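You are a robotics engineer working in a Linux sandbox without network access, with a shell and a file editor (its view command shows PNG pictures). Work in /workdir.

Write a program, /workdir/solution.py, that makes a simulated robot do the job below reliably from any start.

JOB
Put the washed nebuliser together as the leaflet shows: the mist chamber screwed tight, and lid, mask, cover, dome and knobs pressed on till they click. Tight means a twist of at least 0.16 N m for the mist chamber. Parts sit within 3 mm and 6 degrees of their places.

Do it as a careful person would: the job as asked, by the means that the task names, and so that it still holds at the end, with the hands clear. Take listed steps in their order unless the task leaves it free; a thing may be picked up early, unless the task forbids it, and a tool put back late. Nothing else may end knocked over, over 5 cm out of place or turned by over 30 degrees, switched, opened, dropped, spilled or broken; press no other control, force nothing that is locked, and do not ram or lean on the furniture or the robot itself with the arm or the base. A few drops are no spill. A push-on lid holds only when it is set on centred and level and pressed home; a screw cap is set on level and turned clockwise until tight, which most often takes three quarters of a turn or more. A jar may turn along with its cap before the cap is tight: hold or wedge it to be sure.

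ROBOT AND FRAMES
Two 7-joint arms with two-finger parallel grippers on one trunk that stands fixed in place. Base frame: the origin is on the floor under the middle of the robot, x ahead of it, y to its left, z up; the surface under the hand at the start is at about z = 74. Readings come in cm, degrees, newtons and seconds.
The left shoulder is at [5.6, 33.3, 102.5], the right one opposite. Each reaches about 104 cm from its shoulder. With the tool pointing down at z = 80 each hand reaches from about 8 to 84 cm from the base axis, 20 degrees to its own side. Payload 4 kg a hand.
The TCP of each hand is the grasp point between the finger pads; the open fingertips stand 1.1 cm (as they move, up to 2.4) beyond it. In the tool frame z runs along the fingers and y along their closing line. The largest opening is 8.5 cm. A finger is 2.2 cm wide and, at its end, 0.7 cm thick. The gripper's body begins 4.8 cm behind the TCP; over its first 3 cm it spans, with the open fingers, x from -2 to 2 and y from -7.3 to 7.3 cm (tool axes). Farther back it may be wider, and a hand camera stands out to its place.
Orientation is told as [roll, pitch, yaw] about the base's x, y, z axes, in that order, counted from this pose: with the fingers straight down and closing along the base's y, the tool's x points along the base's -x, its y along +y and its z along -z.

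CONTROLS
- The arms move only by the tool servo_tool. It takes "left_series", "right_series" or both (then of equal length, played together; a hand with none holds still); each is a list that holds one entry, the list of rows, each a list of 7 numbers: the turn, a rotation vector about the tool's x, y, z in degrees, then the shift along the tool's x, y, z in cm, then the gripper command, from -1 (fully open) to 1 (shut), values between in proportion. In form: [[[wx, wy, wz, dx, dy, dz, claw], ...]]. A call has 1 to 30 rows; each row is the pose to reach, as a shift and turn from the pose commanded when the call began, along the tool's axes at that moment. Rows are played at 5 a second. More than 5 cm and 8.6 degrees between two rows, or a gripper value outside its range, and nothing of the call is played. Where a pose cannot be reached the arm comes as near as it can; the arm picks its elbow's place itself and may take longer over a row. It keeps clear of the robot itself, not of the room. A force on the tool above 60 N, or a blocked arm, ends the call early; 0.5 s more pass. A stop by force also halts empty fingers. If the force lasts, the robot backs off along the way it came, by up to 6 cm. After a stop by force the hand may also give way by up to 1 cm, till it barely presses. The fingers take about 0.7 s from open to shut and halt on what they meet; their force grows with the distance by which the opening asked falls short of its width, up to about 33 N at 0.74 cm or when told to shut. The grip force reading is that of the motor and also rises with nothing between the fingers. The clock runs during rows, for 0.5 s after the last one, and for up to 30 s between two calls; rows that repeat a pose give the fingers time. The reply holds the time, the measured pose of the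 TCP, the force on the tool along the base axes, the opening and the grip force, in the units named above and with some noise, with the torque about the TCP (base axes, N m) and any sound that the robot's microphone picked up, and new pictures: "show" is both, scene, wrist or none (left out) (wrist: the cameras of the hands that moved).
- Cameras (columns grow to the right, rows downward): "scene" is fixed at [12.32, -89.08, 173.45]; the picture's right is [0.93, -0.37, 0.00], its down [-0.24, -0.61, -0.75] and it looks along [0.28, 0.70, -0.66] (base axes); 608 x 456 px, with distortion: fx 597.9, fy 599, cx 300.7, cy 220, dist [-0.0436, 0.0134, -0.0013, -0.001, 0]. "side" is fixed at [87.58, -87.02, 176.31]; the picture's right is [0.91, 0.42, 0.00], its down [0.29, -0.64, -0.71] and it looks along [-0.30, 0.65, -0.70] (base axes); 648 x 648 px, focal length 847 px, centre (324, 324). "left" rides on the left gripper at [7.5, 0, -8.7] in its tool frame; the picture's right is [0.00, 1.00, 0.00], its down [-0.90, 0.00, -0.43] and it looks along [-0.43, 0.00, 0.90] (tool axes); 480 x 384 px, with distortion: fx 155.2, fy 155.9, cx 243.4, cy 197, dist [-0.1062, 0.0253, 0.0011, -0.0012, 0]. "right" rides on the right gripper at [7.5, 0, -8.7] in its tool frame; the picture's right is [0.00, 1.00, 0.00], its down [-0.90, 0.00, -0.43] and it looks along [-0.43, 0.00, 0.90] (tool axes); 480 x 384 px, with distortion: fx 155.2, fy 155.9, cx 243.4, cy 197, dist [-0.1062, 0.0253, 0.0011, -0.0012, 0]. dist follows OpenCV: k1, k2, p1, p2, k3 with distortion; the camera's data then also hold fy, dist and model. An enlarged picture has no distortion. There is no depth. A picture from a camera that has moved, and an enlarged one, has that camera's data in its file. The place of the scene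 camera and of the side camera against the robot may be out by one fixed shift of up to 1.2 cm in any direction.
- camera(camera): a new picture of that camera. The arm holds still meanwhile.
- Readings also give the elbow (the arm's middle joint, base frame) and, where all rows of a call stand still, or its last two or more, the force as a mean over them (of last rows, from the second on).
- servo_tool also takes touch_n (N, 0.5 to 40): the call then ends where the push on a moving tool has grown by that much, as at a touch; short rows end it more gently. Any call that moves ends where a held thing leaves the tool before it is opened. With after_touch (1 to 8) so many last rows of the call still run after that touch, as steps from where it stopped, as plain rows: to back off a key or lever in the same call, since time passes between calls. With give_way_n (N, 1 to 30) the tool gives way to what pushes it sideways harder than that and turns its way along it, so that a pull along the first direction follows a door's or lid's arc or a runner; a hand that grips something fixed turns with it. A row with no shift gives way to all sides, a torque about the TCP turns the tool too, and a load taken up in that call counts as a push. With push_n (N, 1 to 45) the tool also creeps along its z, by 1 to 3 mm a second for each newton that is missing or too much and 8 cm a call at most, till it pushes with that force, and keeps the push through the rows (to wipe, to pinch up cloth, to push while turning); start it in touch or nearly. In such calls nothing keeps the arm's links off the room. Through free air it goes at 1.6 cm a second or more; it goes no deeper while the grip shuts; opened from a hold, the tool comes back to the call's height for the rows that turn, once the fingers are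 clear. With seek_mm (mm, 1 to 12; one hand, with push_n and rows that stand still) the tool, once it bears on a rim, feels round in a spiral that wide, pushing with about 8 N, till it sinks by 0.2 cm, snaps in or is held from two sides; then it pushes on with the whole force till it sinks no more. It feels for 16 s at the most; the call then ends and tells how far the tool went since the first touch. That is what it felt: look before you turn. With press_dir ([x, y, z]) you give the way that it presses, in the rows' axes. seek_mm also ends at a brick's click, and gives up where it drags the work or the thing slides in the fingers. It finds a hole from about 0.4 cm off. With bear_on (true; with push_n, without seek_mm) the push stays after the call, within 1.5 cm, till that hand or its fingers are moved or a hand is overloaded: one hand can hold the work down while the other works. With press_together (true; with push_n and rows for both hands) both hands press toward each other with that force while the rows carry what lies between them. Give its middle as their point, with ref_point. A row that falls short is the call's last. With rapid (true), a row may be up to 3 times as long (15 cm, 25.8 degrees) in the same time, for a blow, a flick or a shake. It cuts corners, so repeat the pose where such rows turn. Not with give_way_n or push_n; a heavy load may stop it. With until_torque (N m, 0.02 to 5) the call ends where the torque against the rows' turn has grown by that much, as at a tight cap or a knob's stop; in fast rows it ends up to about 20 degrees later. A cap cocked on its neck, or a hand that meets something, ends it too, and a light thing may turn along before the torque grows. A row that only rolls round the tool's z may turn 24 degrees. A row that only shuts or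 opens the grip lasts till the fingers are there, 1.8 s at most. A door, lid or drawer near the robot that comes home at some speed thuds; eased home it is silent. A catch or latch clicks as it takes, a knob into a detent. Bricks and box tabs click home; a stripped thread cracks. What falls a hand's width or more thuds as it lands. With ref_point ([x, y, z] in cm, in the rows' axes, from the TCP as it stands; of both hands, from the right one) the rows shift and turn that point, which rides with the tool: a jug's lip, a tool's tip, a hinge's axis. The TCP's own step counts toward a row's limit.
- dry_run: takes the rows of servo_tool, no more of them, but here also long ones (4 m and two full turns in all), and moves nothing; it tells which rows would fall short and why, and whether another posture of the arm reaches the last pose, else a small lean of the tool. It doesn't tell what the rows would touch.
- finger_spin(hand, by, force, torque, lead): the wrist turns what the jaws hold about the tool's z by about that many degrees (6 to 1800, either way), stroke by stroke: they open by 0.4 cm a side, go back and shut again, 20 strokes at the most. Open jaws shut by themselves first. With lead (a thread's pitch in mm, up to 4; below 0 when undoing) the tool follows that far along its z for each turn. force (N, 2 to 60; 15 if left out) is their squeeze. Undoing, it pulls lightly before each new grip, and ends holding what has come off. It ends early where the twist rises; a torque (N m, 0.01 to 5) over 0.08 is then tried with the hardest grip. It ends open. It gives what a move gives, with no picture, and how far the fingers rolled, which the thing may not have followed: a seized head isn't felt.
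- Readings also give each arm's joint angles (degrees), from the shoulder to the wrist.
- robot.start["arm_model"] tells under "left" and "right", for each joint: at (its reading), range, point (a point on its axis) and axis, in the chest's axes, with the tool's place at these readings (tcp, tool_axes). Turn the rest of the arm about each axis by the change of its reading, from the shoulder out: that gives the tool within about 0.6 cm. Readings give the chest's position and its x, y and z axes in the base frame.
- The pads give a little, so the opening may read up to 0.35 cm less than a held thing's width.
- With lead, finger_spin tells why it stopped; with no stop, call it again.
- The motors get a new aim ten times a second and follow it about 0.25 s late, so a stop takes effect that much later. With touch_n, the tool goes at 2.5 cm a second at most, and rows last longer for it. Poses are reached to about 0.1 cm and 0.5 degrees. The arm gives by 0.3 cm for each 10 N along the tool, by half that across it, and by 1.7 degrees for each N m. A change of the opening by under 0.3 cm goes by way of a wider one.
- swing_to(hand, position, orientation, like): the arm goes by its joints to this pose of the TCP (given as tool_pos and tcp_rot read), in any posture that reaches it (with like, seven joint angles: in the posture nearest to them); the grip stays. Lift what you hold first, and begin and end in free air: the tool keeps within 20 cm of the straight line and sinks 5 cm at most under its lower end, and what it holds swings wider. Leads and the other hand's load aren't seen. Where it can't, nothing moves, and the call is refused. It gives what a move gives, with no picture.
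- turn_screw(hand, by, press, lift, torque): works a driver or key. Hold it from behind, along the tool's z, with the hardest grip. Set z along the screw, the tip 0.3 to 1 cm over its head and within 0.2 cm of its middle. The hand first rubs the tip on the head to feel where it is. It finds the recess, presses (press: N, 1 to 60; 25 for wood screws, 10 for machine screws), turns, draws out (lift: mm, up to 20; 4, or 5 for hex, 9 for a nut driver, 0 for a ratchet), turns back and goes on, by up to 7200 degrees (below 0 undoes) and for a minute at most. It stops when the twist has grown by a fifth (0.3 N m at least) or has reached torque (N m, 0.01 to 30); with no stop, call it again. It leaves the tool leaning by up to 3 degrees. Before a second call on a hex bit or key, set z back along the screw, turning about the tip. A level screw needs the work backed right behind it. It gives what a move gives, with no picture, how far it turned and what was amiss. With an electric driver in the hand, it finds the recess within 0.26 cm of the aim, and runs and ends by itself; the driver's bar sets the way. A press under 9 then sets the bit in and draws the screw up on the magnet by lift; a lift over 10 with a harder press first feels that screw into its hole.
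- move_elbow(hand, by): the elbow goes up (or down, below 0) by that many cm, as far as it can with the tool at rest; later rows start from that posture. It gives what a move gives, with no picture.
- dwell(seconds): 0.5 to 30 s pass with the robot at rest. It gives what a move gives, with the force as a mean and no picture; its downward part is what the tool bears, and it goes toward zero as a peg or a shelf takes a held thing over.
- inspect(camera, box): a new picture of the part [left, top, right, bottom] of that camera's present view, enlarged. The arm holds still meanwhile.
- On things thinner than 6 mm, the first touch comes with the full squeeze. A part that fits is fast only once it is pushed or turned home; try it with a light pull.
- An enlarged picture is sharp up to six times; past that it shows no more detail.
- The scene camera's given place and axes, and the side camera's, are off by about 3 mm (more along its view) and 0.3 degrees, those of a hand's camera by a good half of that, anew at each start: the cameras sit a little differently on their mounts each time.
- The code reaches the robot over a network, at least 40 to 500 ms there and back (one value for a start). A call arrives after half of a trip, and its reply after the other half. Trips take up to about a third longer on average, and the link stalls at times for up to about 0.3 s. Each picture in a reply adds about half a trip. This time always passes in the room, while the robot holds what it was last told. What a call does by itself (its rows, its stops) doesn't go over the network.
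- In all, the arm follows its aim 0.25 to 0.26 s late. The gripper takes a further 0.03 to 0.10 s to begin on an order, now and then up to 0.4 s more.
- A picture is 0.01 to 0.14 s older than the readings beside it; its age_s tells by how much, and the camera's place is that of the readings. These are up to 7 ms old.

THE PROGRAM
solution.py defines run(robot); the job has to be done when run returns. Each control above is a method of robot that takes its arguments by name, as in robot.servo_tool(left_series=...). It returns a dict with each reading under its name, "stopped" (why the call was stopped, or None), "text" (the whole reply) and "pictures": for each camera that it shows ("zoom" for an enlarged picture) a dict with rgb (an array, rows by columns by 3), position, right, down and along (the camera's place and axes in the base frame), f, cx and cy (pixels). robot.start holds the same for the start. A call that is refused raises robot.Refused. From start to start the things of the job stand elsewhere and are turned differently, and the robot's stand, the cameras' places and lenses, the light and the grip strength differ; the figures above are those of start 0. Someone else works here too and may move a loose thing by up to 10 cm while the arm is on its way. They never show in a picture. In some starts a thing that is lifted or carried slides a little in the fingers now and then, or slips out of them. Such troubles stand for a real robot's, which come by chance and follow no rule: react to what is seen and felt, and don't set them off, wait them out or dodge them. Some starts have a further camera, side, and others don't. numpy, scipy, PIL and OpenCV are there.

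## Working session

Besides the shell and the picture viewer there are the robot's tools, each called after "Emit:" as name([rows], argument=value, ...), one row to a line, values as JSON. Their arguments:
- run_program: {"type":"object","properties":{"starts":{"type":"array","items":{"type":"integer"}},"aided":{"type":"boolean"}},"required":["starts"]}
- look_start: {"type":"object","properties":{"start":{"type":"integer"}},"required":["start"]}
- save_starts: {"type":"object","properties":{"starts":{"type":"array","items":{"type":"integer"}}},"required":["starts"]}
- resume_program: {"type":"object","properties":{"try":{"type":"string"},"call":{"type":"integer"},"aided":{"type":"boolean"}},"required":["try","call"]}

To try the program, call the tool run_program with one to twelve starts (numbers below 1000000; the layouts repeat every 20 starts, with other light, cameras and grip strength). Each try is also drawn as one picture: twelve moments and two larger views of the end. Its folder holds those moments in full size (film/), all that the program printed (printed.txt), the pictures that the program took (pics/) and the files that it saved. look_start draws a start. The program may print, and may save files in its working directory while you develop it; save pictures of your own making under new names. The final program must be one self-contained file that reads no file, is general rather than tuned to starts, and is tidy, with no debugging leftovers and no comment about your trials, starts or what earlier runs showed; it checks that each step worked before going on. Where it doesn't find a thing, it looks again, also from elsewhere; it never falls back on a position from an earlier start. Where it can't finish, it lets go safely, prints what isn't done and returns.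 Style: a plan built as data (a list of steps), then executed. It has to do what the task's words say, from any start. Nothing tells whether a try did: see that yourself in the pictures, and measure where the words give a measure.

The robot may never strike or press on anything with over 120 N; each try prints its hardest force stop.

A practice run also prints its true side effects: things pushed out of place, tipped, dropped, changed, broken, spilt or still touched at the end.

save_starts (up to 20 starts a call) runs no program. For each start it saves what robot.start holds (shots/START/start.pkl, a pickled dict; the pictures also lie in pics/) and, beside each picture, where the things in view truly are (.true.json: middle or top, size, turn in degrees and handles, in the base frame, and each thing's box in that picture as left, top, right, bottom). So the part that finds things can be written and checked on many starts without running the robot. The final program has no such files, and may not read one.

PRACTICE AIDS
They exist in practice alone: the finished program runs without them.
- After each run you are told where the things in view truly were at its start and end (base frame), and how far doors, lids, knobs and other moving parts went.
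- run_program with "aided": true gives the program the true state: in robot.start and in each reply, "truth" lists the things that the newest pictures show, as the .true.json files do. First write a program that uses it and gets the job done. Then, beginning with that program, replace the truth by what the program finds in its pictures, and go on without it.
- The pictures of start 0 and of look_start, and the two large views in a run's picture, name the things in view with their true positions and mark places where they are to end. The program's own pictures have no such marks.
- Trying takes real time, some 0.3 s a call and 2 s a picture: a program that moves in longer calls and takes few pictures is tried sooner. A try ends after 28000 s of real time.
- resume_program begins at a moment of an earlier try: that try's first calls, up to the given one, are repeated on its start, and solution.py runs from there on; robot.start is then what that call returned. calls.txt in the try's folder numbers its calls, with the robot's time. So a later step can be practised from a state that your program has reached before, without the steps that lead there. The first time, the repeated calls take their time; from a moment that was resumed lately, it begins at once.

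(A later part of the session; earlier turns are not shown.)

```bash
cd /workdir; python3 - <<'E'
import pickle, json, glob, numpy as np
from PIL import Image
for i in range(20):
    s=pickle.load(open(f'shots/{i}/start.pkl','rb'))
    th={}
    for f in glob.glob(f'shots/{i}/pics/*.true.json'):
        for t in json.load(open(f))['things']:
            th[(t['name'],tuple(t['centre']))]=t
    P=s['pictures']
    print('---',i,list(P), s['left_tool_pos'],s['right_tool_pos'],s['chest position'], P['right']['f'], P['left']['f'],P['scene']['f'],P['scene']['position'])
    for k in sorted(th):
        t=th[k]; print('   ',t['name'],t['centre'],t['size'],t['yaw'],t['tilt'])
E
```

```text
--- 0 ['scene', 'right', 'left', 'side'] [43.07, 33.17, 106.7] [44.93, -9.8, 104.24] [0.01, -0.0, 102.49] 155.2 155.2 597.9 [ 12.32 -89.08 173.45]
    air duct [61.9, -32.8, 76.0] [6.8, 2.2, 4.0] 30.0 0
    air filter [72.3, -24.0, 75.0] [3.2, 3.2, 2.0] 134.0 0
    chamber lid [39.9, 2.7, 75.7] [5.8, 5.8, 3.4] -113.0 0
    control knob [40.2, 18.1, 74.9] [2.7, 2.7, 1.8] 173.0 0
    control knob [73.1, -1.6, 74.9] [2.7, 2.7, 1.8] 45.0 0
    filter cover [76.5, -9.9, 75.2] [4.6, 4.6, 2.5] 8.0 0
    float dome [49.8, -14.2, 75.7] [3.2, 3.2, 3.4] -172.0 0
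    mist chamber [72.6, 14.6, 77.7] [5.8, 5.8, 7.5] 176.0 0
    nebuliser unit [54.4, 5.3, 78.6] [23.0, 14.5, 9.2] 82.0 0
    round face mask [43.9, 34.3, 76.7] [5.8, 5.8, 5.4] 178.0 0
    solution cup [79.1, 38.1, 75.8] [4.7, 4.7, 3.7] 20.0 0
    splash guard [69.3, 30.3, 75.6] [5.0, 5.0, 3.2] -176.0 0
    tank seal [52.3, 26.8, 74.7] [5.0, 5.0, 1.3] 136.0 0
    thumb nut [46.5, 49.0, 74.8] [2.5, 2.5, 1.6] 90.0 0
    thumb nut [46.5, 55.0, 74.8] [2.5, 2.5, 1.6] 90.0 0
    water float [49.8, -30.7, 75.2] [1.8, 1.8, 2.4] -112.0 0
--- 1 ['scene', 'right', 'left', 'side'] [44.3, 12.36, 107.9] [42.88, -16.58, 105.76] [-0.01, -0.01, 102.47] 155.2 155.2 486.6 [ 76.33 -50.12 150.79]
    air duct [30.5, -38.2, 76.0] [6.8, 2.2, 4.0] 179.0 0
    air filter [40.5, -30.5, 75.0] [3.2, 3.2, 2.0] -140.0 0
    chamber lid [47.4, 25.0, 75.7] [5.8, 5.8, 3.4] 18.0 0
    control knob [56.1, -0.3, 74.9] [2.7, 2.7, 1.8] 76.0 0
    control knob [58.0, -7.8, 74.9] [2.7, 2.7, 1.8] -46.0 0
    filter cover [47.9, -32.7, 75.2] [4.6, 4.6, 2.5] 33.0 0
    float dome [40.3, -20.9, 75.7] [3.2, 3.2, 3.4] -177.0 0
    mist chamber [25.4, 28.1, 77.7] [5.8, 5.8, 7.5] -144.0 0
    nebuliser leaflet [73.5, 1.7, 87.3] [42.0, 19.3, 26.5] -94.0 0
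    nebuliser unit [43.9, -2.8, 78.6] [23.0, 14.5, 9.2] -90.0 0
    round face mask [27.3, 1.3, 76.7] [5.8, 5.8, 5.4] 67.0 0
    solution cup [40.3, 35.6, 75.8] [4.7, 4.7, 3.7] -35.0 0
    splash guard [38.7, 15.6, 75.6] [5.0, 5.0, 3.2] -119.0 0
    tank seal [57.6, 10.4, 74.7] [5.0, 5.0, 1.3] 89.0 0
    water float [28.8, -24.6, 75.2] [1.8, 1.8, 2.4] -69.0 0
--- 2 ['scene', 'right', 'left', 'side'] [42.88, 16.67, 110.95] [49.22, -23.07, 106.01] [-0.0, 0.01, 102.46] 155.2 155.2 557.5 [ 17.26  75.77 153.44]
    air duct [69.1, 12.4, 76.0] [6.8, 2.2, 4.0] 84.0 0
    air filter [37.1, -24.0, 75.0] [3.2, 3.2, 2.0] 25.0 0
    battery pack [70.0, -47.0, 80.8] [11.0, 13.0, 13.7] -90.0 0
    black plug [54.6, -51.0, 74.7] [1.4, 1.4, 4.8] -90.0 90
    chamber lid [52.8, 18.8, 75.7] [5.8, 5.8, 3.4] 141.0 0
    control knob [41.4, 2.6, 74.9] [2.7, 2.7, 1.8] 83.0 0
    control knob [53.0, -22.1, 74.9] [2.7, 2.7, 1.8] 141.0 0
    filter cover [72.9, -23.4, 75.2] [4.6, 4.6, 2.5] 167.0 0
    float dome [47.5, -20.8, 75.7] [3.2, 3.2, 3.4] -85.0 0
    mist chamber [52.3, 42.0, 77.7] [5.8, 5.8, 7.5] -152.0 0
    nebuliser unit [55.1, 0.4, 78.6] [23.0, 14.5, 9.2] -80.0 0
    round face mask [40.8, 30.8, 76.7] [5.8, 5.8, 5.4] 97.0 0
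    solution cup [35.2, 9.1, 75.8] [4.7, 4.7, 3.7] 21.0 0
    splash guard [50.5, 31.1, 75.6] [5.0, 5.0, 3.2] 21.0 0
    tank seal [42.3, 19.6, 74.7] [5.0, 5.0, 1.3] 32.0 0
    water float [47.4, -25.4, 75.2] [1.8, 1.8, 2.4] 108.0 0
--- 3 ['scene', 'right', 'left', 'side'] [41.18, 20.48, 111.12] [43.8, -13.98, 107.55] [-0.01, 0.0, 102.49] 155.2 155.2 448.9 [ 19.45 -70.88 142.85]
    air duct [32.7, 4.2, 76.0] [6.8, 2.2, 4.0] 112.0 0
    air filter [62.3, -18.2, 75.0] [3.2, 3.2, 2.0] -135.0 0
    chamber lid [48.9, 15.3, 75.7] [5.8, 5.8, 3.4] -154.0 0
    clamp bar [52.0, 38.5, 74.6] [1.6, 16.6, 1.2] -90.0 0
    control knob [32.8, -39.1, 74.9] [2.7, 2.7, 1.8] -13.0 0
    control knob [61.1, -9.0, 74.9] [2.7, 2.7, 1.8] -49.0 0
    filter cover [42.6, -32.3, 75.2] [4.6, 4.6, 2.5] 23.0 0
    float dome [55.0, -23.0, 75.7] [3.2, 3.2, 3.4] 104.0 0
    mist chamber [62.9, 9.5, 77.7] [5.8, 5.8, 7.5] -82.0 0
    nebuliser unit [48.8, -6.3, 78.6] [23.0, 14.5, 9.2] -95.0 0
    round face mask [49.1, 26.3, 76.7] [5.8, 5.8, 5.4] 11.0 0
    solution cup [40.7, 15.4, 75.8] [4.7, 4.7, 3.7] -89.0 0
    splash guard [59.2, 23.1, 75.6] [5.0, 5.0, 3.2] -107.0 0
    tank seal [32.7, -16.7, 74.7] [5.0, 5.0, 1.3] 11.0 0
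    thumb nut [36.5, 39.0, 74.8] [2.5, 2.5, 1.6] 90.0 0
    water float [35.8, -25.8, 75.2] [1.8, 1.8, 2.4] 72.0 0
--- 4 ['scene', 'right', 'left', 'side'] [50.24, 20.74, 104.63] [48.16, -25.24, 107.07] [-0.02, -0.01, 102.47] 155.2 155.2 506.1 [ 32.09  70.52 136.93]
    air duct [37.6, -12.5, 76.0] [6.8, 2.2, 4.0] 133.0 0
    air filter [50.5, -19.8, 75.0] [3.2, 3.2, 2.0] -161.0 0
    chamber lid [67.7, -12.3, 75.7] [5.8, 5.8, 3.4] -60.0 0
    clamp bar [57.0, 43.5, 74.6] [1.6, 16.6, 1.2] -90.0 0
    control knob [34.2, -2.4, 74.9] [2.7, 2.7, 1.8] -119.0 0
    control knob [35.2, -25.5, 74.9] [2.7, 2.7, 1.8] -11.0 0
    filter cover [58.0, -32.6, 75.2] [4.6, 4.6, 2.5] -28.0 0
    float dome [58.1, -21.2, 75.7] [3.2, 3.2, 3.4] -55.0 0
    mist chamber [67.7, 17.7, 77.7] [5.8, 5.8, 7.5] -127.0 0
    nebuliser unit [54.0, -2.0, 78.6] [23.0, 14.5, 9.2] -90.0 0
    round face mask [45.0, 15.5, 76.7] [5.8, 5.8, 5.4] 74.0 0
    solution cup [40.8, -2.8, 75.8] [4.7, 4.7, 3.7] 39.0 0
    splash guard [66.3, 27.4, 75.6] [5.0, 5.0, 3.2] 46.0 0
    tank seal [48.4, 31.3, 74.7] [5.0, 5.0, 1.3] 180.0 0
    thumb nut [41.5, 44.0, 74.8] [2.5, 2.5, 1.6] 90.0 0
    water float [48.5, -24.8, 75.2] [1.8, 1.8, 2.4] -149.0 0
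--- 5 ['scene', 'right', 'left', 'side'] [42.78, 16.83, 109.02] [43.55, -14.76, 106.71] [0.01, 0.0, 102.48] 155.2 155.2 571.5 [ 24.56 -84.07 142.13]
    air duct [56.9, -36.5, 76.0] [6.8, 2.2, 4.0] 94.0 0
    air filter [55.8, -26.5, 75.0] [3.2, 3.2, 2.0] 4.0 0
    chamber lid [48.0, 16.4, 75.7] [5.8, 5.8, 3.4] 90.0 0
    clamp bar [52.0, 38.5, 74.6] [1.6, 16.6, 1.2] -90.0 0
    control knob [39.9, -20.0, 74.9] [2.7, 2.7, 1.8] 39.0 0
    control knob [42.4, -3.3, 74.9] [2.7, 2.7, 1.8] -167.0 0
    filter cover [47.8, -26.3, 75.2] [4.6, 4.6, 2.5] -113.0 0
    float dome [65.0, -43.7, 75.7] [3.2, 3.2, 3.4] -143.0 0
    mist chamber [59.2, 27.9, 77.7] [5.8, 5.8, 7.5] -54.0 0
    nebuliser unit [57.6, -6.0, 78.6] [23.0, 14.5, 9.2] 88.0 0
    round face mask [38.3, 6.8, 76.7] [5.8, 5.8, 5.4] -37.0 0
    solution cup [38.7, 25.5, 75.8] [4.7, 4.7, 3.7] 156.0 0
    splash guard [40.1, 17.6, 75.6] [5.0, 5.0, 3.2] 13.0 0
    tank seal [65.1, 13.8, 74.7] [5.0, 5.0, 1.3] 55.0 0
    thumb nut [36.5, 39.0, 74.8] [2.5, 2.5, 1.6] 90.0 0
    water float [43.4, -14.5, 75.2] [1.8, 1.8, 2.4] -27.0 0
--- 6 ['scene', 'right', 'left', 'side'] [54.24, 2.93, 109.19] [44.9, -43.77, 103.24] [-0.01, 0.01, 102.49] 155.2 155.2 441.7 [ 65.56  51.15 155.61]
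    air duct [63.7, -30.8, 76.0] [6.8, 2.2, 4.0] 101.0 0
    air filter [48.7, -33.5, 75.0] [3.2, 3.2, 2.0] -177.0 0
    battery pack [60.0, -57.0, 80.8] [11.0, 13.0, 13.7] -90.0 0
    black plug [44.6, -61.0, 74.7] [1.4, 1.4, 4.8] -90.0 90
    chamber lid [36.7, 27.5, 75.7] [5.8, 5.8, 3.4] 7.0 0
    control knob [22.7, -34.3, 74.9] [2.7, 2.7, 1.8] -99.0 0
    control knob [25.0, -19.9, 74.9] [2.7, 2.7, 1.8] -151.0 0
    filter cover [61.5, -2.8, 75.2] [4.6, 4.6, 2.5] 135.0 0
    float dome [56.0, -20.5, 75.7] [3.2, 3.2, 3.4] 133.0 0
    mist chamber [36.3, 12.4, 77.7] [5.8, 5.8, 7.5] -51.0 0
    nebuliser unit [43.2, -7.3, 78.6] [23.0, 14.5, 9.2] -99.0 0
    round face mask [49.6, 16.9, 76.7] [5.8, 5.8, 5.4] -21.0 0
    solution cup [57.1, 30.2, 75.8] [4.7, 4.7, 3.7] -4.0 0
    splash guard [36.8, -24.5, 75.6] [5.0, 5.0, 3.2] 170.0 0
    tank seal [27.7, -10.0, 74.7] [5.0, 5.0, 1.3] 147.0 0
    water float [58.8, -37.8, 75.2] [1.8, 1.8, 2.4] 21.0 0
--- 7 ['scene', 'right', 'left', 'side'] [44.68, 10.76, 111.18] [44.79, -30.78, 108.47] [0.0, 0.0, 102.49] 155.2 155.2 453.7 [ 16.24 -93.43 143.14]
    air duct [35.5, -34.9, 76.0] [6.8, 2.2, 4.0] -112.0 0
    air filter [47.5, -60.5, 75.0] [3.2, 3.2, 2.0] 130.0 0
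    chamber lid [35.7, 3.0, 75.7] [5.8, 5.8, 3.4] 58.0 0
    clamp bar [52.0, 28.5, 74.6] [1.6, 16.6, 1.2] -90.0 0
    control knob [29.5, -13.2, 74.9] [2.7, 2.7, 1.8] 165.0 0
    control knob [55.9, -40.4, 74.9] [2.7, 2.7, 1.8] -161.0 0
    filter cover [56.8, -48.9, 75.2] [4.6, 4.6, 2.5] 86.0 0
    float dome [43.4, -44.5, 75.7] [3.2, 3.2, 3.4] 141.0 0
    mist chamber [60.4, 15.2, 77.7] [5.8, 5.8, 7.5] -124.0 0
    nebuliser unit [54.2, -10.1, 78.6] [23.0, 14.5, 9.2] -115.0 0
    round face mask [50.8, 13.2, 76.7] [5.8, 5.8, 5.4] 118.0 0
    solution cup [41.7, 14.7, 75.8] [4.7, 4.7, 3.7] 166.0 0
    splash guard [36.5, -11.0, 75.6] [5.0, 5.0, 3.2] 11.0 0
    tank seal [31.8, 22.9, 74.7] [5.0, 5.0, 1.3] -89.0 0
    thumb nut [36.5, 29.0, 74.8] [2.5, 2.5, 1.6] 90.0 0
    water float [38.4, -16.9, 75.2] [1.8, 1.8, 2.4] 178.0 0
--- 8 ['scene', 'right', 'left', 'side'] [50.57, 19.9, 101.14] [50.03, -21.18, 101.07] [-0.01, -0.0, 102.49] 155.2 155.2 597.9 [  0.34 -34.76 165.71]
    air duct [43.7, -33.4, 76.0] [6.8, 2.2, 4.0] -174.0 0
    air filter [34.6, -9.7, 75.0] [3.2, 3.2, 2.0] -139.0 0
    chamber lid [59.7, 18.6, 75.7] [5.8, 5.8, 3.4] 12.0 0
    clamp bar [47.0, 43.5, 74.6] [1.6, 16.6, 1.2] -90.0 0
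    control knob [39.0, -21.9, 74.9] [2.7, 2.7, 1.8] -140.0 0
    control knob [39.7, -28.0, 74.9] [2.7, 2.7, 1.8] 4.0 0
    filter cover [53.7, -26.3, 75.2] [4.6, 4.6, 2.5] -40.0 0
    float dome [60.2, -11.4, 75.7] [3.2, 3.2, 3.4] -86.0 0
    mist chamber [37.0, 32.8, 77.7] [5.8, 5.8, 7.5] -116.0 0
    nebuliser leaflet [75.6, -12.8, 87.3] [42.0, 19.3, 26.5] -91.0 0
    nebuliser unit [47.7, -4.3, 78.6] [23.0, 14.5, 9.2] -92.0 0
    round face mask [46.1, 30.1, 76.7] [5.8, 5.8, 5.4] -166.0 0
    solution cup [60.5, 34.2, 75.8] [4.7, 4.7, 3.7] 24.0 0
    splash guard [32.4, 3.2, 75.6] [5.0, 5.0, 3.2] -40.0 0
    tank seal [50.1, 19.6, 74.7] [5.0, 5.0, 1.3] -94.0 0
    water float [56.6, -18.8, 75.2] [1.8, 1.8, 2.4] -4.0 0
--- 9 ['scene', 'right', 'left', 'side'] [45.56, 6.18, 111.71] [50.64, -36.96, 103.8] [0.01, -0.0, 102.45] 155.2 155.2 539.8 [ 13.31 -68.13 158.84]
    air duct [71.3, -36.4, 76.0] [6.8, 2.2, 4.0] -109.0 0
    air filter [41.0, -27.4, 75.0] [3.2, 3.2, 2.0] -47.0 0
    battery pack [65.0, -52.0, 80.8] [11.0, 13.0, 13.7] -90.0 0
    black plug [49.6, -56.0, 74.7] [1.4, 1.4, 4.8] -90.0 90
    chamber lid [60.7, 28.6, 75.7] [5.8, 5.8, 3.4] -21.0 0
    control knob [48.1, -32.5, 74.9] [2.7, 2.7, 1.8] 174.0 0
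    control knob [62.7, -36.7, 74.9] [2.7, 2.7, 1.8] 17.0 0
    filter cover [65.3, -11.6, 75.2] [4.6, 4.6, 2.5] 89.0 0
    float dome [58.6, -21.5, 75.7] [3.2, 3.2, 3.4] -177.0 0
    mist chamber [65.1, -1.1, 77.7] [5.8, 5.8, 7.5] -136.0 0
    nebuliser unit [48.9, -5.4, 78.6] [23.0, 14.5, 9.2] -92.0 0
    round face mask [31.9, 2.9, 76.7] [5.8, 5.8, 5.4] 19.0 0
    solution cup [51.0, 23.1, 75.8] [4.7, 4.7, 3.7] 88.0 0
    splash guard [57.2, 13.6, 75.6] [5.0, 5.0, 3.2] 134.0 0
    tank seal [41.3, 17.1, 74.7] [5.0, 5.0, 1.3] 39.0 0
    water float [48.9, -24.0, 75.2] [1.8, 1.8, 2.4] 94.0 0
--- 10 ['scene', 'right', 'left', 'side'] [47.77, 26.0, 103.06] [50.15, -20.93, 100.92] [0.02, 0.0, 102.46] 155.2 155.2 447.5 [ 13.25 -69.83 137.49]
    air duct [49.2, -20.8, 76.0] [6.8, 2.2, 4.0] 12.0 0
    air filter [42.0, 5.1, 75.0] [3.2, 3.2, 2.0] 170.0 0
    chamber lid [35.4, 6.4, 75.7] [5.8, 5.8, 3.4] 81.0 0
    clamp bar [57.0, 43.5, 74.6] [1.6, 16.6, 1.2] -90.0 0
    control knob [34.9, -10.2, 74.9] [2.7, 2.7, 1.8] 18.0 0
    control knob [58.4, -31.6, 74.9] [2.7, 2.7, 1.8] 69.0 0
    filter cover [43.5, -30.5, 75.2] [4.6, 4.6, 2.5] -95.0 0
    float dome [40.7, -41.6, 75.7] [3.2, 3.2, 3.4] 130.0 0
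    mist chamber [54.2, 18.3, 77.7] [5.8, 5.8, 7.5] -75.0 0
    nebuliser unit [54.0, -2.0, 78.6] [23.0, 14.5, 9.2] -90.0 0
    round face mask [71.6, 29.5, 76.7] [5.8, 5.8, 5.4] -138.0 0
    solution cup [35.6, 19.0, 75.8] [4.7, 4.7, 3.7] -162.0 0
    splash guard [61.7, 27.3, 75.6] [5.0, 5.0, 3.2] -135.0 0
    tank seal [68.1, 1.9, 74.7] [5.0, 5.0, 1.3] 60.0 0
    thumb nut [41.5, 44.0, 74.8] [2.5, 2.5, 1.6] 90.0 0
    water float [71.9, -30.2, 75.2] [1.8, 1.8, 2.4] 160.0 0
--- 11 ['scene', 'right', 'left', 'side'] [44.62, 11.12, 106.03] [48.2, -25.17, 101.09] [0.0, 0.0, 102.48] 155.2 155.2 552.1 [ 23.11 -82.23 146.57]
    air duct [63.5, -46.6, 76.0] [6.8, 2.2, 4.0] -30.0 0
    air filter [66.5, -35.0, 75.0] [3.2, 3.2, 2.0] -135.0 0
    chamber lid [62.7, 10.9, 75.7] [5.8, 5.8, 3.4] -141.0 0
    clamp bar [57.0, 33.5, 74.6] [1.6, 16.6, 1.2] -90.0 0
    control knob [37.0, -39.2, 74.9] [2.7, 2.7, 1.8] 131.0 0
    control knob [54.1, -27.7, 74.9] [2.7, 2.7, 1.8] -65.0 0
    filter cover [47.4, -34.1, 75.2] [4.6, 4.6, 2.5] -109.0 0
    float dome [37.6, -31.4, 75.7] [3.2, 3.2, 3.4] -156.0 0
    mist chamber [44.0, 18.2, 77.7] [5.8, 5.8, 7.5] 102.0 0
    nebuliser unit [58.7, -11.4, 78.6] [23.0, 14.5, 9.2] -21.0 0
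    round face mask [37.5, 26.3, 76.7] [5.8, 5.8, 5.4] 178.0 0
    solution cup [38.9, -11.1, 75.8] [4.7, 4.7, 3.7] -48.0 0
    splash guard [52.1, 8.4, 75.6] [5.0, 5.0, 3.2] 153.0 0
    tank seal [61.5, 28.6, 74.7] [5.0, 5.0, 1.3] 92.0 0
    thumb nut [41.5, 34.0, 74.8] [2.5, 2.5, 1.6] 90.0 0
    water float [39.1, -20.1, 75.2] [1.8, 1.8, 2.4] -155.0 0
--- 12 ['scene', 'right', 'left', 'side'] [54.08, 5.36, 108.66] [44.84, -43.61, 105.97] [-0.0, -0.02, 102.48] 155.2 155.2 421.1 [ 75.89 -56.47 160.28]
    air duct [46.6, -48.9, 76.0] [6.8, 2.2, 4.0] 149.0 0
    air filter [31.2, -28.9, 75.0] [3.2, 3.2, 2.0] 10.0 0
    battery pack [60.0, -62.0, 80.8] [11.0, 13.0, 13.7] -90.0 0
    black plug [44.6, -66.0, 74.7] [1.4, 1.4, 4.8] -90.0 90
    chamber lid [50.6, 11.6, 75.7] [5.8, 5.8, 3.4] 108.0 0
    control knob [44.8, -41.0, 74.9] [2.7, 2.7, 1.8] 149.0 0
    control knob [59.1, -20.7, 74.9] [2.7, 2.7, 1.8] -101.0 0
    filter cover [57.6, -13.7, 75.2] [4.6, 4.6, 2.5] -27.0 0
    float dome [31.1, -20.0, 75.7] [3.2, 3.2, 3.4] 148.0 0
    mist chamber [60.8, 19.7, 77.7] [5.8, 5.8, 7.5] 169.0 0
    nebuliser unit [44.0, -12.0, 78.6] [23.0, 14.5, 9.2] -90.0 0
    round face mask [40.5, 20.1, 76.7] [5.8, 5.8, 5.4] -171.0 0
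    solution cup [28.0, 2.5, 75.8] [4.7, 4.7, 3.7] -89.0 0
    splash guard [27.2, -6.6, 75.6] [5.0, 5.0, 3.2] 1.0 0
    tank seal [57.8, 2.8, 74.7] [5.0, 5.0, 1.3] -58.0 0
    water float [44.9, -34.3, 75.2] [1.8, 1.8, 2.4] -27.0 0
--- 13 ['scene', 'right', 'left', 'side'] [50.43, 20.25, 102.13] [51.66, -16.9, 103.99] [-0.0, 0.01, 102.46] 155.2 155.2 597.9 [ 23.72  98.38 170.89]
    air duct [63.4, 5.0, 76.0] [6.8, 2.2, 4.0] -93.0 0
    air filter [48.6, -16.5, 75.0] [3.2, 3.2, 2.0] -55.0 0
    chamber lid [49.7, 40.0, 75.7] [5.8, 5.8, 3.4] -155.0 0
    clamp bar [52.0, 48.5, 74.6] [1.6, 16.6, 1.2] -90.0 0
    control knob [36.4, 6.5, 74.9] [2.7, 2.7, 1.8] 45.0 0
    control knob [63.6, -5.6, 74.9] [2.7, 2.7, 1.8] 161.0 0
    filter cover [39.6, -29.6, 75.2] [4.6, 4.6, 2.5] -107.0 0
    float dome [61.0, -27.1, 75.7] [3.2, 3.2, 3.4] 41.0 0
    mist chamber [30.6, 26.1, 77.7] [5.8, 5.8, 7.5] -160.0 0
    nebuliser leaflet [79.4, 7.2, 87.3] [42.0, 19.3, 26.5] -96.0 0
    nebuliser unit [47.9, 0.7, 78.6] [23.0, 14.5, 9.2] -92.0 0
    round face mask [47.3, 19.6, 76.7] [5.8, 5.8, 5.4] -55.0 0
    solution cup [64.7, 37.6, 75.8] [4.7, 4.7, 3.7] 9.0 0
    splash guard [41.0, -16.6, 75.6] [5.0, 5.0, 3.2] 140.0 0
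    tank seal [57.9, 22.5, 74.7] [5.0, 5.0, 1.3] 95.0 0
    water float [58.9, -10.0, 75.2] [1.8, 1.8, 2.4] 137.0 0
--- 14 ['scene', 'right', 'left', 'side'] [43.68, 14.39, 105.29] [48.07, -25.37, 107.64] [-0.01, -0.0, 102.49] 155.2 155.2 470.5 [ 20.33 -73.33 143.31]
    air duct [42.2, -13.3, 76.0] [6.8, 2.2, 4.0] -6.0 0
    air filter [46.9, -4.9, 75.0] [3.2, 3.2, 2.0] -101.0 0
    chamber lid [66.3, 14.8, 75.7] [5.8, 5.8, 3.4] 105.0 0
    clamp bar [62.0, 38.5, 74.6] [1.6, 16.6, 1.2] -90.0 0
    control knob [38.7, -5.3, 74.9] [2.7, 2.7, 1.8] 50.0 0
    control knob [76.2, -4.1, 74.9] [2.7, 2.7, 1.8] -63.0 0
    filter cover [49.7, -43.4, 75.2] [4.6, 4.6, 2.5] -45.0 0
    float dome [45.5, -30.6, 75.7] [3.2, 3.2, 3.4] 114.0 0
    mist chamber [54.8, 14.6, 77.7] [5.8, 5.8, 7.5] -72.0 0
    nebuliser unit [59.7, -15.0, 78.6] [23.0, 14.5, 9.2] 86.0 0
    round face mask [54.6, 30.0, 76.7] [5.8, 5.8, 5.4] 99.0 0
    solution cup [45.4, 28.0, 75.8] [4.7, 4.7, 3.7] 141.0 0
    splash guard [68.5, 4.5, 75.6] [5.0, 5.0, 3.2] -145.0 0
    tank seal [45.7, 7.7, 74.7] [5.0, 5.0, 1.3] -172.0 0
    thumb nut [46.5, 39.0, 74.8] [2.5, 2.5, 1.6] 90.0 0
    water float [38.8, -30.0, 75.2] [1.8, 1.8, 2.4] -106.0 0
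--- 15 ['scene', 'right', 'left', 'side'] [51.07, 18.54, 102.54] [42.01, -18.71, 109.55] [-0.01, 0.01, 102.49] 155.2 155.2 542.1 [  8.54  34.47 153.43]
    air duct [58.0, -35.9, 76.0] [6.8, 2.2, 4.0] -70.0 0
    air filter [48.6, -41.1, 75.0] [3.2, 3.2, 2.0] -86.0 0
    chamber lid [72.4, 3.1, 75.7] [5.8, 5.8, 3.4] -5.0 0
    clamp bar [57.0, 33.5, 74.6] [1.6, 16.6, 1.2] -90.0 0
    control knob [34.9, -7.1, 74.9] [2.7, 2.7, 1.8] -139.0 0
    control knob [68.4, -36.1, 74.9] [2.7, 2.7, 1.8] -100.0 0
    filter cover [71.8, -21.1, 75.2] [4.6, 4.6, 2.5] 110.0 0
    float dome [38.6, -32.2, 75.7] [3.2, 3.2, 3.4] 110.0 0
    mist chamber [45.8, 24.4, 77.7] [5.8, 5.8, 7.5] 89.0 0
    nebuliser unit [51.4, -8.3, 78.6] [23.0, 14.5, 9.2] 91.0 0
    round face mask [60.5, 10.3, 76.7] [5.8, 5.8, 5.4] 42.0 0
    solution cup [49.9, 12.3, 75.8] [4.7, 4.7, 3.7] 135.0 0
    splash guard [64.1, 26.0, 75.6] [5.0, 5.0, 3.2] 134.0 0
    tank seal [35.3, 10.2, 74.7] [5.0, 5.0, 1.3] 93.0 0
    thumb nut [41.5, 34.0, 74.8] [2.5, 2.5, 1.6] 90.0 0
    water float [62.7, -27.7, 75.2] [1.8, 1.8, 2.4] -131.0 0
--- 16 ['scene', 'right', 'left', 'side'] [49.9, 21.56, 103.82] [46.45, -28.16, 104.26] [0.01, -0.01, 102.47] 155.2 155.2 454.0 [ 71.45 -57.2  159.79]
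    air duct [59.8, 2.7, 76.0] [6.8, 2.2, 4.0] 71.0 0
    air filter [52.6, -39.9, 75.0] [3.2, 3.2, 2.0] 81.0 0
    chamber lid [60.5, -14.4, 75.7] [5.8, 5.8, 3.4] 108.0 0
    clamp bar [52.0, 38.5, 74.6] [1.6, 16.6, 1.2] -90.0 0
    control knob [45.4, -33.0, 74.9] [2.7, 2.7, 1.8] -75.0 0
    control knob [52.4, -26.0, 74.9] [2.7, 2.7, 1.8] -31.0 0
    filter cover [30.6, -41.8, 75.2] [4.6, 4.6, 2.5] 138.0 0
    float dome [30.7, -27.9, 75.7] [3.2, 3.2, 3.4] -132.0 0
    mist chamber [66.1, 26.6, 77.7] [5.8, 5.8, 7.5] -104.0 0
    nebuliser unit [44.7, -2.4, 78.6] [23.0, 14.5, 9.2] 86.0 0
    round face mask [53.6, 26.7, 76.7] [5.8, 5.8, 5.4] -137.0 0
    solution cup [33.5, 18.3, 75.8] [4.7, 4.7, 3.7] -34.0 0
    splash guard [43.1, 17.0, 75.6] [5.0, 5.0, 3.2] 109.0 0
    tank seal [40.6, 28.5, 74.7] [5.0, 5.0, 1.3] -92.0 0
    thumb nut [36.5, 39.0, 74.8] [2.5, 2.5, 1.6] 90.0 0
    water float [38.6, -26.6, 75.2] [1.8, 1.8, 2.4] 126.0 0
--- 17 ['scene', 'right', 'left', 'side'] [45.45, 6.86, 104.44] [43.88, -32.08, 110.95] [0.01, -0.0, 102.49] 155.2 155.2 597.9 [  -2.84 -113.51  157.59]
    air duct [59.2, -38.2, 76.0] [6.8, 2.2, 4.0] -173.0 0
    air filter [51.2, -48.9, 75.0] [3.2, 3.2, 2.0] -46.0 0
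    chamber lid [65.3, -7.1, 75.7] [5.8, 5.8, 3.4] -171.0 0
    clamp bar [52.0, 33.5, 74.6] [1.6, 16.6, 1.2] -90.0 0
    control knob [44.1, -46.2, 74.9] [2.7, 2.7, 1.8] 10.0 0
    control knob [48.1, -29.9, 74.9] [2.7, 2.7, 1.8] 151.0 0
    filter cover [66.3, -47.1, 75.2] [4.6, 4.6, 2.5] 52.0 0
    float dome [32.5, -45.9, 75.7] [3.2, 3.2, 3.4] 4.0 0
    mist chamber [32.8, 16.8, 77.7] [5.8, 5.8, 7.5] -96.0 0
    nebuliser unit [42.1, -15.1, 78.6] [23.0, 14.5, 9.2] -156.0 0
    round face mask [56.5, 12.8, 76.7] [5.8, 5.8, 5.4] -47.0 0
    solution cup [49.2, 22.2, 75.8] [4.7, 4.7, 3.7] 155.0 0
    splash guard [41.6, 5.2, 75.6] [5.0, 5.0, 3.2] 18.0 0
    tank seal [32.0, 3.1, 74.7] [5.0, 5.0, 1.3] 163.0 0
    thumb nut [36.5, 34.0, 74.8] [2.5, 2.5, 1.6] 90.0 0
    water float [64.3, -15.8, 75.2] [1.8, 1.8, 2.4] 87.0 0
--- 18 ['scene', 'right', 'left', 'side'] [48.72, 24.06, 104.41] [51.42, -17.58, 104.07] [-0.0, 0.0, 102.48] 155.2 155.2 597.9 [ 40.81 -94.   178.45]
    air duct [41.0, -35.5, 76.0] [6.8, 2.2, 4.0] -3.0 0
    air filter [31.6, -9.6, 75.0] [3.2, 3.2, 2.0] -94.0 0
    chamber lid [29.6, 17.2, 75.7] [5.8, 5.8, 3.4] -123.0 0
    clamp bar [47.0, 48.5, 74.6] [1.6, 16.6, 1.2] -90.0 0
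    control knob [54.8, -8.7, 74.9] [2.7, 2.7, 1.8] 69.0 0
    control knob [56.6, 1.0, 74.9] [2.7, 2.7, 1.8] -22.0 0
    filter cover [56.4, -25.3, 75.2] [4.6, 4.6, 2.5] -95.0 0
    float dome [32.7, -19.8, 75.7] [3.2, 3.2, 3.4] 68.0 0
    mist chamber [58.1, 20.1, 77.7] [5.8, 5.8, 7.5] -23.0 0
    nebuliser leaflet [74.0, 0.0, 87.3] [42.0, 19.3, 26.5] -90.0 0
    nebuliser unit [44.2, 7.1, 78.6] [23.0, 14.5, 9.2] -97.0 0
    round face mask [30.6, 29.6, 76.7] [5.8, 5.8, 5.4] 11.0 0
    solution cup [58.4, 31.7, 75.8] [4.7, 4.7, 3.7] 54.0 0
    splash guard [35.3, 38.8, 75.6] [5.0, 5.0, 3.2] 18.0 0
    tank seal [30.5, -1.1, 74.7] [5.0, 5.0, 1.3] 24.0 0
    water float [69.3, -29.7, 75.2] [1.8, 1.8, 2.4] -33.0 0
--- 19 ['scene', 'right', 'left', 'side'] [43.12, 15.93, 105.65] [46.81, -27.63, 107.02] [0.0, 0.01, 102.5] 155.2 155.2 476.4 [ 19.22  67.65 152.49]
    air duct [59.0, -15.8, 76.0] [6.8, 2.2, 4.0] 100.0 0
    air filter [50.5, -28.3, 75.0] [3.2, 3.2, 2.0] -68.0 0
    battery pack [65.0, -52.0, 80.8] [11.0, 13.0, 13.7] -90.0 0
    chamber lid [54.0, 26.6, 75.7] [5.8, 5.8, 3.4] 118.0 0
    control knob [38.8, -17.4, 74.9] [2.7, 2.7, 1.8] 132.0 0
    control knob [46.5, -34.8, 74.9] [2.7, 2.7, 1.8] -131.0 0
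    filter cover [59.1, -37.7, 75.2] [4.6, 4.6, 2.5] 151.0 0
    float dome [41.5, -25.0, 75.7] [3.2, 3.2, 3.4] -159.0 0
    mist chamber [62.0, 4.9, 77.7] [5.8, 5.8, 7.5] 40.0 0
    nebuliser unit [41.6, -1.9, 78.6] [23.0, 14.5, 9.2] -22.0 0
    round face mask [40.7, 36.8, 76.7] [5.8, 5.8, 5.4] -75.0 0
    solution cup [32.7, 15.1, 75.8] [4.7, 4.7, 3.7] -42.0 0
    splash guard [60.3, -6.3, 75.6] [5.0, 5.0, 3.2] 72.0 0
    tank seal [65.9, 37.7, 74.7] [5.0, 5.0, 1.3] -97.0 0
    thumb nut [36.5, 44.0, 74.8] [2.5, 2.5, 1.6] 90.0 0
    water float [54.7, -19.8, 75.2] [1.8, 1.8, 2.4] 74.0 0
```

```bash
cd /workdir; mkdir -p v; python3 - <<'E'
from PIL import Image
W=Image.new('RGB',(608*4//4*4,456*3))
for k,ids in enumerate([range(0,12),range(12,20)]):
    W=Image.new('RGB',(480*4,360*3))
    for j,i in enumerate(ids):
        im=Image.open(f'shots/{i}/pics/000_scene.png').resize((480,360))
        W.paste(im,(480*(j%4),360*(j//4)))
    W.save(f'v/scenes{k}.png')
E
```

```text
(no output)
```

View /workdir/v/scenes0.png

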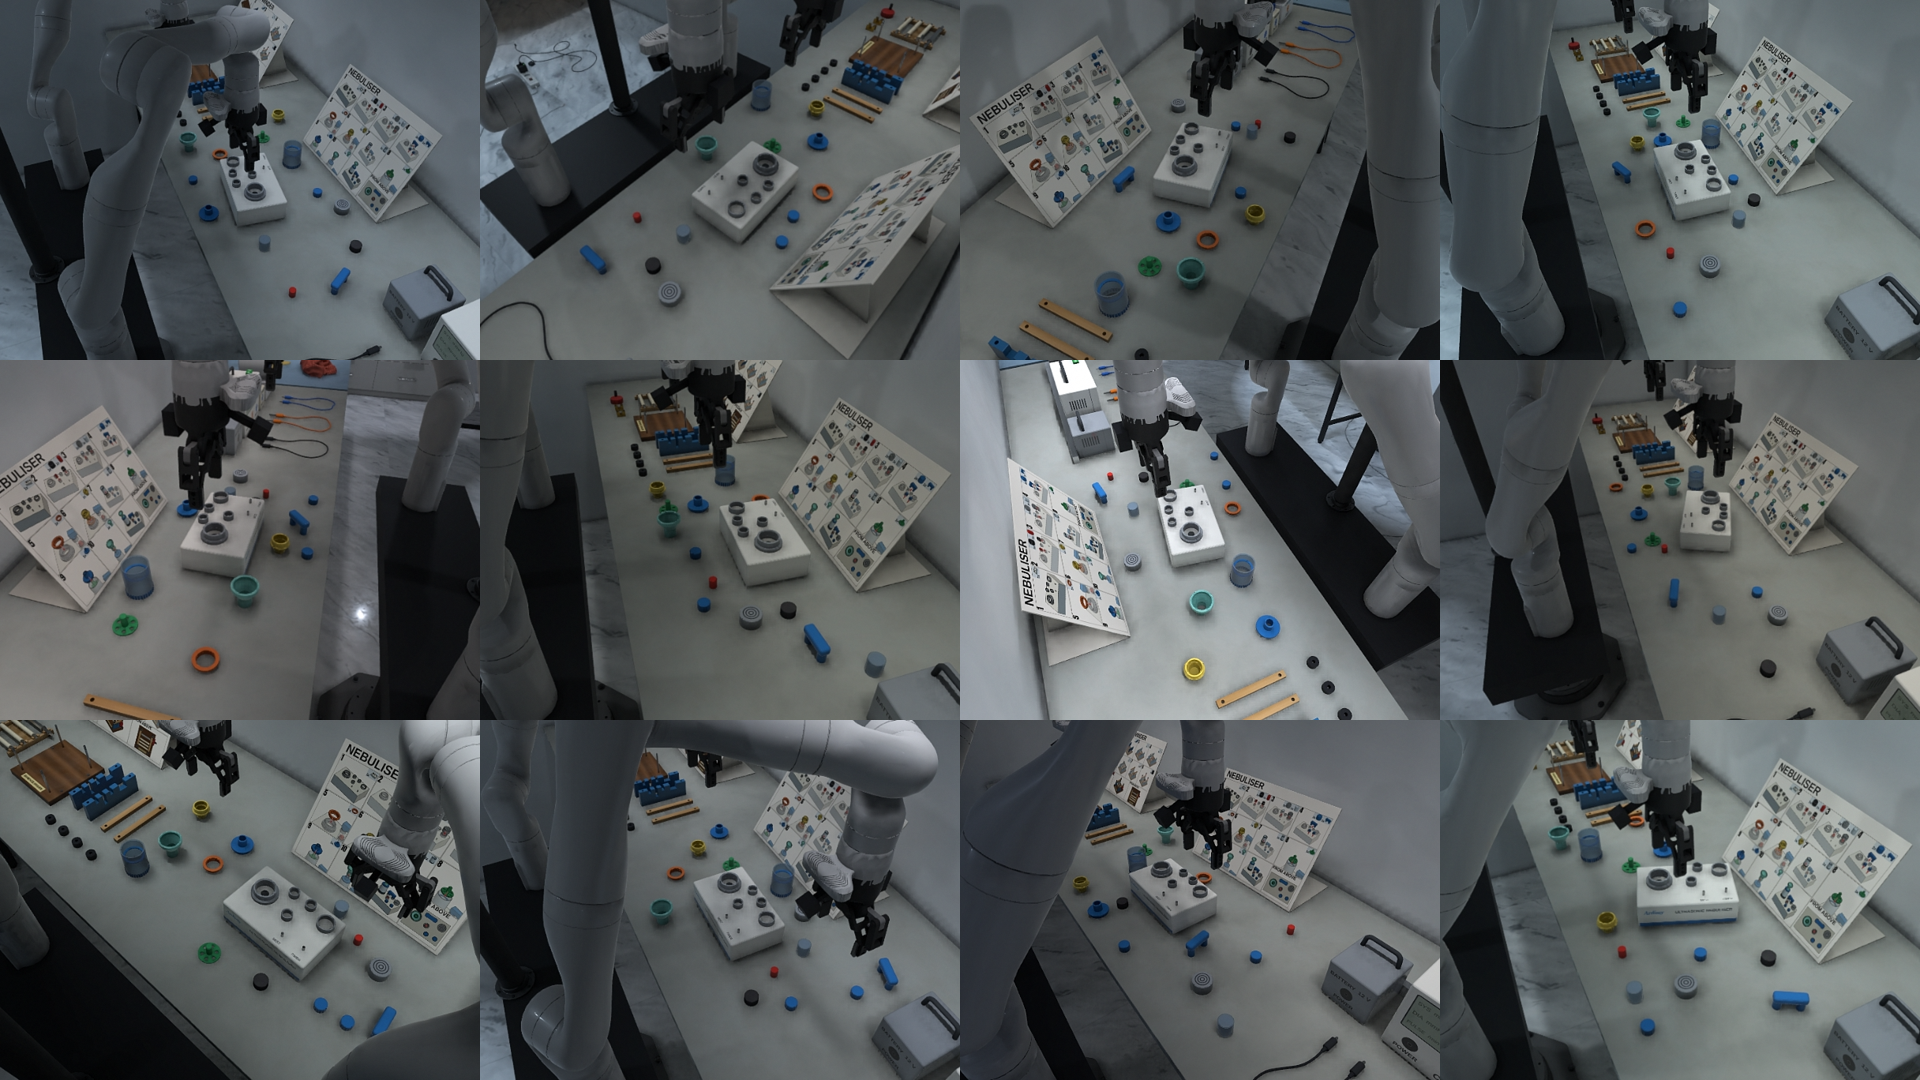

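```bash
cd /workdir; mkdir -p dev; cat > dev/base.py <<'E'
import numpy as np, cv2, pickle, math
from scipy.spatial.transform import Rotation as Rot
from PIL import Image
R0 = np.diag([-1.0, 1.0, -1.0])
def rmat(rpy): return Rot.from_euler('xyz', rpy, degrees=True).as_matrix() @ R0
def rpy(R): return Rot.from_matrix(R @ R0).as_euler('xyz', degrees=True)
class Arm:
    def __init__(s, robot, side):
        s.r, s.side = robot, side
        s.last = robot.start
        s.p = np.array(robot.start[side + '_tool_pos'], float)
        s.R = rmat(robot.start[side + '_tcp_rot'])
        s.claw = -1.0
    def sync(s, rep):
        s.p = np.array(rep[s.side + '_tool_pos'], float); s.R = rmat(rep[s.side + '_tcp_rot'])
    def move(s, p=None, R=None, claw=None, step=4.0, ang=8.0, hold=0, **kw):
        p = s.p if p is None else np.array(p, float)
        R = s.R if R is None else R
        if claw is not None: s.claw = claw
        while True:
            d = s.R.T @ (p - s.p); w = Rot.from_matrix(s.R.T @ R).as_rotvec(degrees=True)
            n = max(1, int(math.ceil(max(np.linalg.norm(d) / step, np.linalg.norm(w) / ang))))
            m = min(n, 30 - hold)
            rows = [[*(w * k / n), *(d * k / n), s.claw] for k in range(1, m + 1)]
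            if m == n: rows += [rows[-1]] * hold
            rep = s.r.servo_tool(**{s.side + '_series': [[[float(x) for x in r] for r in rows]]}, **kw)
            s.last = rep
            if rep['stopped']:
                s.sync(rep); return rep
            s.p = s.p + s.R @ d * m / n; s.R = s.R @ Rot.from_rotvec(w * m / n, degrees=True).as_matrix()
            if m == n: return rep
E
cat dev/base.py > solution.py; cat >> solution.py <<'E'
def run(robot):
    A = Arm(robot, 'right'); L = Arm(robot,'left')
    L.move([45,40,108])
    for y in (-12,0,12):
        for z in (96, 86):
            x = 58 if z==96 else 55
            r = A.move([x,y,z+2], rmat([0,-30,0]), claw=-1, show='wrist')
            print(r['text'])
            r = robot.inspect(camera='right', box=[143,60,343,220])
    print(r['text'], {k:v for k,v in r['pictures']['zoom'].items() if k!='rgb'}, r['pictures']['zoom']['rgb'].shape)
    print(r.keys())
E
```

```text
(no output)
```

Emit:
run_program(starts=[18], aided=true)

```text
start 18: the program ran to its end; ended at 13 s after 13 calls; force stops 0; side effects: none; picture: runs/002_start18/film.png
truly, at the start (base frame, cm): nebuliser unit middle [44.2, 7.1, 78.6], turned -97.0 degrees; tank seal middle [30.5, -1.1, 74.7], turned 24.0 degrees; solution cup middle [58.4, 31.7, 75.8], turned 54.0 degrees; splash guard middle [35.3, 38.8, 75.6], turned 18.0 degrees; air duct middle [41.0, -35.5, 76.0], turned -3.0 degrees; air filter middle [31.6, -9.6, 75.0], turned -94.0 degrees; water float middle [69.3, -29.7, 75.2], turned -33.0 degrees; mist chamber middle [58.1, 20.1, 77.7], turned -23.0 degrees; chamber lid middle [29.6, 17.2, 75.7], turned -123.0 degrees; round face mask middle [30.6, 29.6, 76.7], turned 11.0 degrees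; filter cover middle [56.4, -25.3, 75.2], turned -95.0 degrees; float dome middle [32.7, -19.8, 75.7], turned 68.0 degrees; control knob middle [54.8, -8.7, 74.9], turned 69.0 degrees; control knob middle [56.6, 1.0, 74.9], turned -22.0 degrees; nebuliser leaflet middle [74.0, 0.0, 87.3], turned -90.0 degrees; clamp bar middle [47.0, 48.5, 74.6], turned -90.0 degrees
truly, at the end (base frame, cm): nebuliser unit middle [44.2, 7.1, 78.6], turned -97.0 degrees; tank seal middle [30.5, -1.1, 74.7], turned 24.0 degrees; solution cup middle [58.4, 31.7, 75.8], turned 54.0 degrees; splash guard middle [35.3, 38.8, 75.6], turned 18.0 degrees; air duct middle [41.0, -35.5, 76.0], turned -3.0 degrees; air filter middle [31.6, -9.6, 75.0], turned -94.0 degrees; water float middle [69.3, -29.7, 75.2], turned -33.0 degrees; mist chamber middle [58.1, 20.1, 77.7], turned -23.0 degrees; chamber lid middle [29.6, 17.2, 75.7], turned -123.0 degrees; round face mask middle [30.6, 29.6, 76.7], turned 11.0 degrees; filter cover middle [56.4, -25.3, 75.2], turned -95.0 degrees; float dome middle [32.7, -19.8, 75.7], turned 68.0 degrees; control knob middle [54.8, -8.7, 74.9], turned 69.0 degrees; control knob middle [56.6, 1.0, 74.9], turned -22.0 degrees; nebuliser leaflet middle [74.0, 0.0, 87.3], turned -90.0 degrees; clamp bar middle [47.0, 48.5, 74.6], turned -90.0 degrees
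ft_grip_width: 8.53
left_gripper_force: 0.0
left_joint angles: [-48.4, 18.3, -52.7, 85.7, 14.5, 83.2, 175.4]
left_elbow: [13.8, 43.01, 142.49]
right_tool_pos: [55.04, 0.03, 88.15]
right_tcp_rot: [-0.1, -30.1, 0.1]
right_wrist_force: [0.2, 0.3, 0.0]
right_moment: [0.0, -0.03, 0.02]
right_grip_width: 8.51
right_gripper_force: 0.0
right_joint angles: [32.3, 37.3, -18.7, 97.8, 58.1, 38.7, 90.1]
right_elbow: [27.81, -19.94, 136.14]
right joints allow a turn about the tool's z of: [360.0, -90.0]
chest position: [-0.0, 0.0, 102.48]
chest axes: [[1.0, 0.0, 0.0], [0.0, 1.0, 0.0], [0.0, 0.0, 1.0]]
time_s: 10.9
left_tool_pos: [44.94, 39.87, 108.09]
left_tcp_rot: [0.0, 0.0, 0.0]
left_wrist_force: [-0.5, 0.0, -0.4]
left_moment: [-0.04, 0.03, -0.01]
left_grip_width: 8.53
left_gripper_force: 0.1
left_joint angles: [-48.4, 18.2, -52.7, 85.7, 14.6, 83.2, 175.4]
left_elbow: [13.73, 43.03, 142.79]
right_tool_pos: [57.86, 12.43, 98.1]
right_tcp_rot: [-0.2, -29.7, 0.0]
right_wrist_force: [0.1, 1.2, 0.1]
right_moment: [-0.02, 0.04, -0.01]
right_grip_width: 8.51
right_gripper_force: 0.1
right_joint angles: [39.5, 44.6, -25.1, 63.3, 47.2, 64.3, 107.1]
right_elbow: [29.24, -14.76, 132.84]
right joints allow a turn about the tool's z of: [340.0, -70.0]
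chest position: [-0.0, 0.0, 102.48]
chest axes: [[1.0, 0.0, 0.0], [0.0, 1.0, 0.0], [0.0, 0.0, 1.0]]
time_s: 12.7
left_tool_pos: [44.94, 39.87, 108.09]
left_tcp_rot: [0.0, 0.0, 0.0]
left_wrist_force: [-0.5, -1.3, -0.1]
left_moment: [0.03, -0.03, -0.01]
left_grip_width: 8.53
left_gripper_force: 0.0
left_joint angles: [-48.4, 18.3, -52.7, 85.7, 14.5, 83.2, 175.4]
left_elbow: [13.6, 42.52, 142.6]
right_tool_pos: [54.98, 12.1, 88.21]
right_tcp_rot: [-0.1, -30.1, 0.0]
right_wrist_force: [-0.6, -0.2, -0.9]
right_moment: [0.01, -0.01, 0.03]
right_grip_width: 8.51
right_gripper_force: 0.0
right_joint angles: [42.4, 47.2, -20.5, 77.3, 53.5, 51.4, 92.8]
right_elbow: [29.39, -12.65, 131.18]
right joints allow a turn about the tool's z of: [340.0, -90.0]
chest position: [-0.0, 0.0, 102.48]
chest axes: [[1.0, 0.0, 0.0], [0.0, 1.0, 0.0], [0.0, 0.0, 1.0]]
2.15 times; it has an f, cx and cy of its own {'position': array([44.14, 12.16, 91.95]), 'right': array([-2.0e-04,  1.0e+00, -1.2e-03]), 'down': array([0.5669, 0.001 , 0.8238]), 'along': array([ 8.238e-01, -5.000e-04, -5.669e-01]), 'f': 333.8, 'cx': 239.7, 'cy': 330.5, 'age_s': 0.048} (384, 480, 3)
dict_keys(['stopped', 'text', '2.15 times; it has an f, cx and cy of its own', 'truth', 'pictures'])
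```

```bash
cd /workdir; ls runs/002_start18 runs/002_start18/pics; cat runs/002_start18/calls.txt; head -30 runs/002_start18/printed.txt
```

```text
runs/002_start18:
calls.txt
film
film.png
pics
printed.txt
solution.py

runs/002_start18/pics:
000_left.json
000_left.png
000_right.json
000_right.png
000_scene.json
000_scene.png
000_side.json
000_side.png
002_right.json
002_right.png
003_zoom.json
003_zoom.png
004_right.json
004_right.png
006_zoom.json
006_zoom.png
007_right.json
007_right.png
008_zoom.json
008_zoom.png
009_right.json
009_right.png
010_zoom.json
010_zoom.png
011_right.json
011_right.png
013_zoom.json
013_zoom.png
014_right.json
014_right.png
015_zoom.json
015_zoom.png
1 2.0 s servo_tool
2 3.5 s servo_tool
3 3.8 s inspect
4 5.3 s servo_tool
5 5.6 s inspect
6 7.3 s servo_tool
7 7.6 s inspect
8 9.0 s servo_tool
9 9.3 s inspect
10 10.9 s servo_tool
11 11.2 s inspect
12 12.7 s servo_tool
13 13.0 s inspect
time_s: 3.5
left_tool_pos: [44.93, 39.86, 108.09]
left_tcp_rot: [0.0, 0.0, 0.0]
left_wrist_force: [1.3, -0.6, -0.3]
left_moment: [0.0, -0.04, 0.01]
left_grip_width: 8.53
left_gripper_force: 0.0
left_joint angles: [-48.4, 18.3, -52.7, 85.7, 14.6, 83.2, 175.4]
left_elbow: [14.08, 42.79, 142.48]
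right_tool_pos: [57.86, -12.11, 98.25]
right_tcp_rot: [-0.1, -29.8, 0.0]
right_wrist_force: [-0.2, 0.3, 0.3]
right_moment: [0.0, -0.03, -0.02]
right_grip_width: 8.51
right_gripper_force: 0.0
right_joint angles: [8.4, 24.6, -30.0, 99.6, 45.2, 41.4, 116.2]
right_elbow: [23.07, -30.77, 141.15]
right joints allow a turn about the tool's z of: [360.0, -70.0]
chest position: [-0.01, 0.0, 102.48]
chest axes: [[1.0, 0.0, 0.0001], [0.0, 1.0, 0.0], [-0.0001, 0.0, 1.0]]
time_s: 5.3
left_tool_pos: [44.94, 39.87, 108.09]
left_tcp_rot: [0.0, 0.0, 0.0]
left_wrist_force: [0.0, -0.5, 0.4]
left_moment: [-0.02, 0.0, -0.04]
left_grip_width: 8.53
left_gripper_force: 0.0
left_joint angles: [-48.4, 18.3, -52.7, 85.7, 14.6, 83.2, 175.4]
left_elbow: [14.08, 42.79, 142.48]
right_tool_pos: [54.9, -12.03, 87.87]
```

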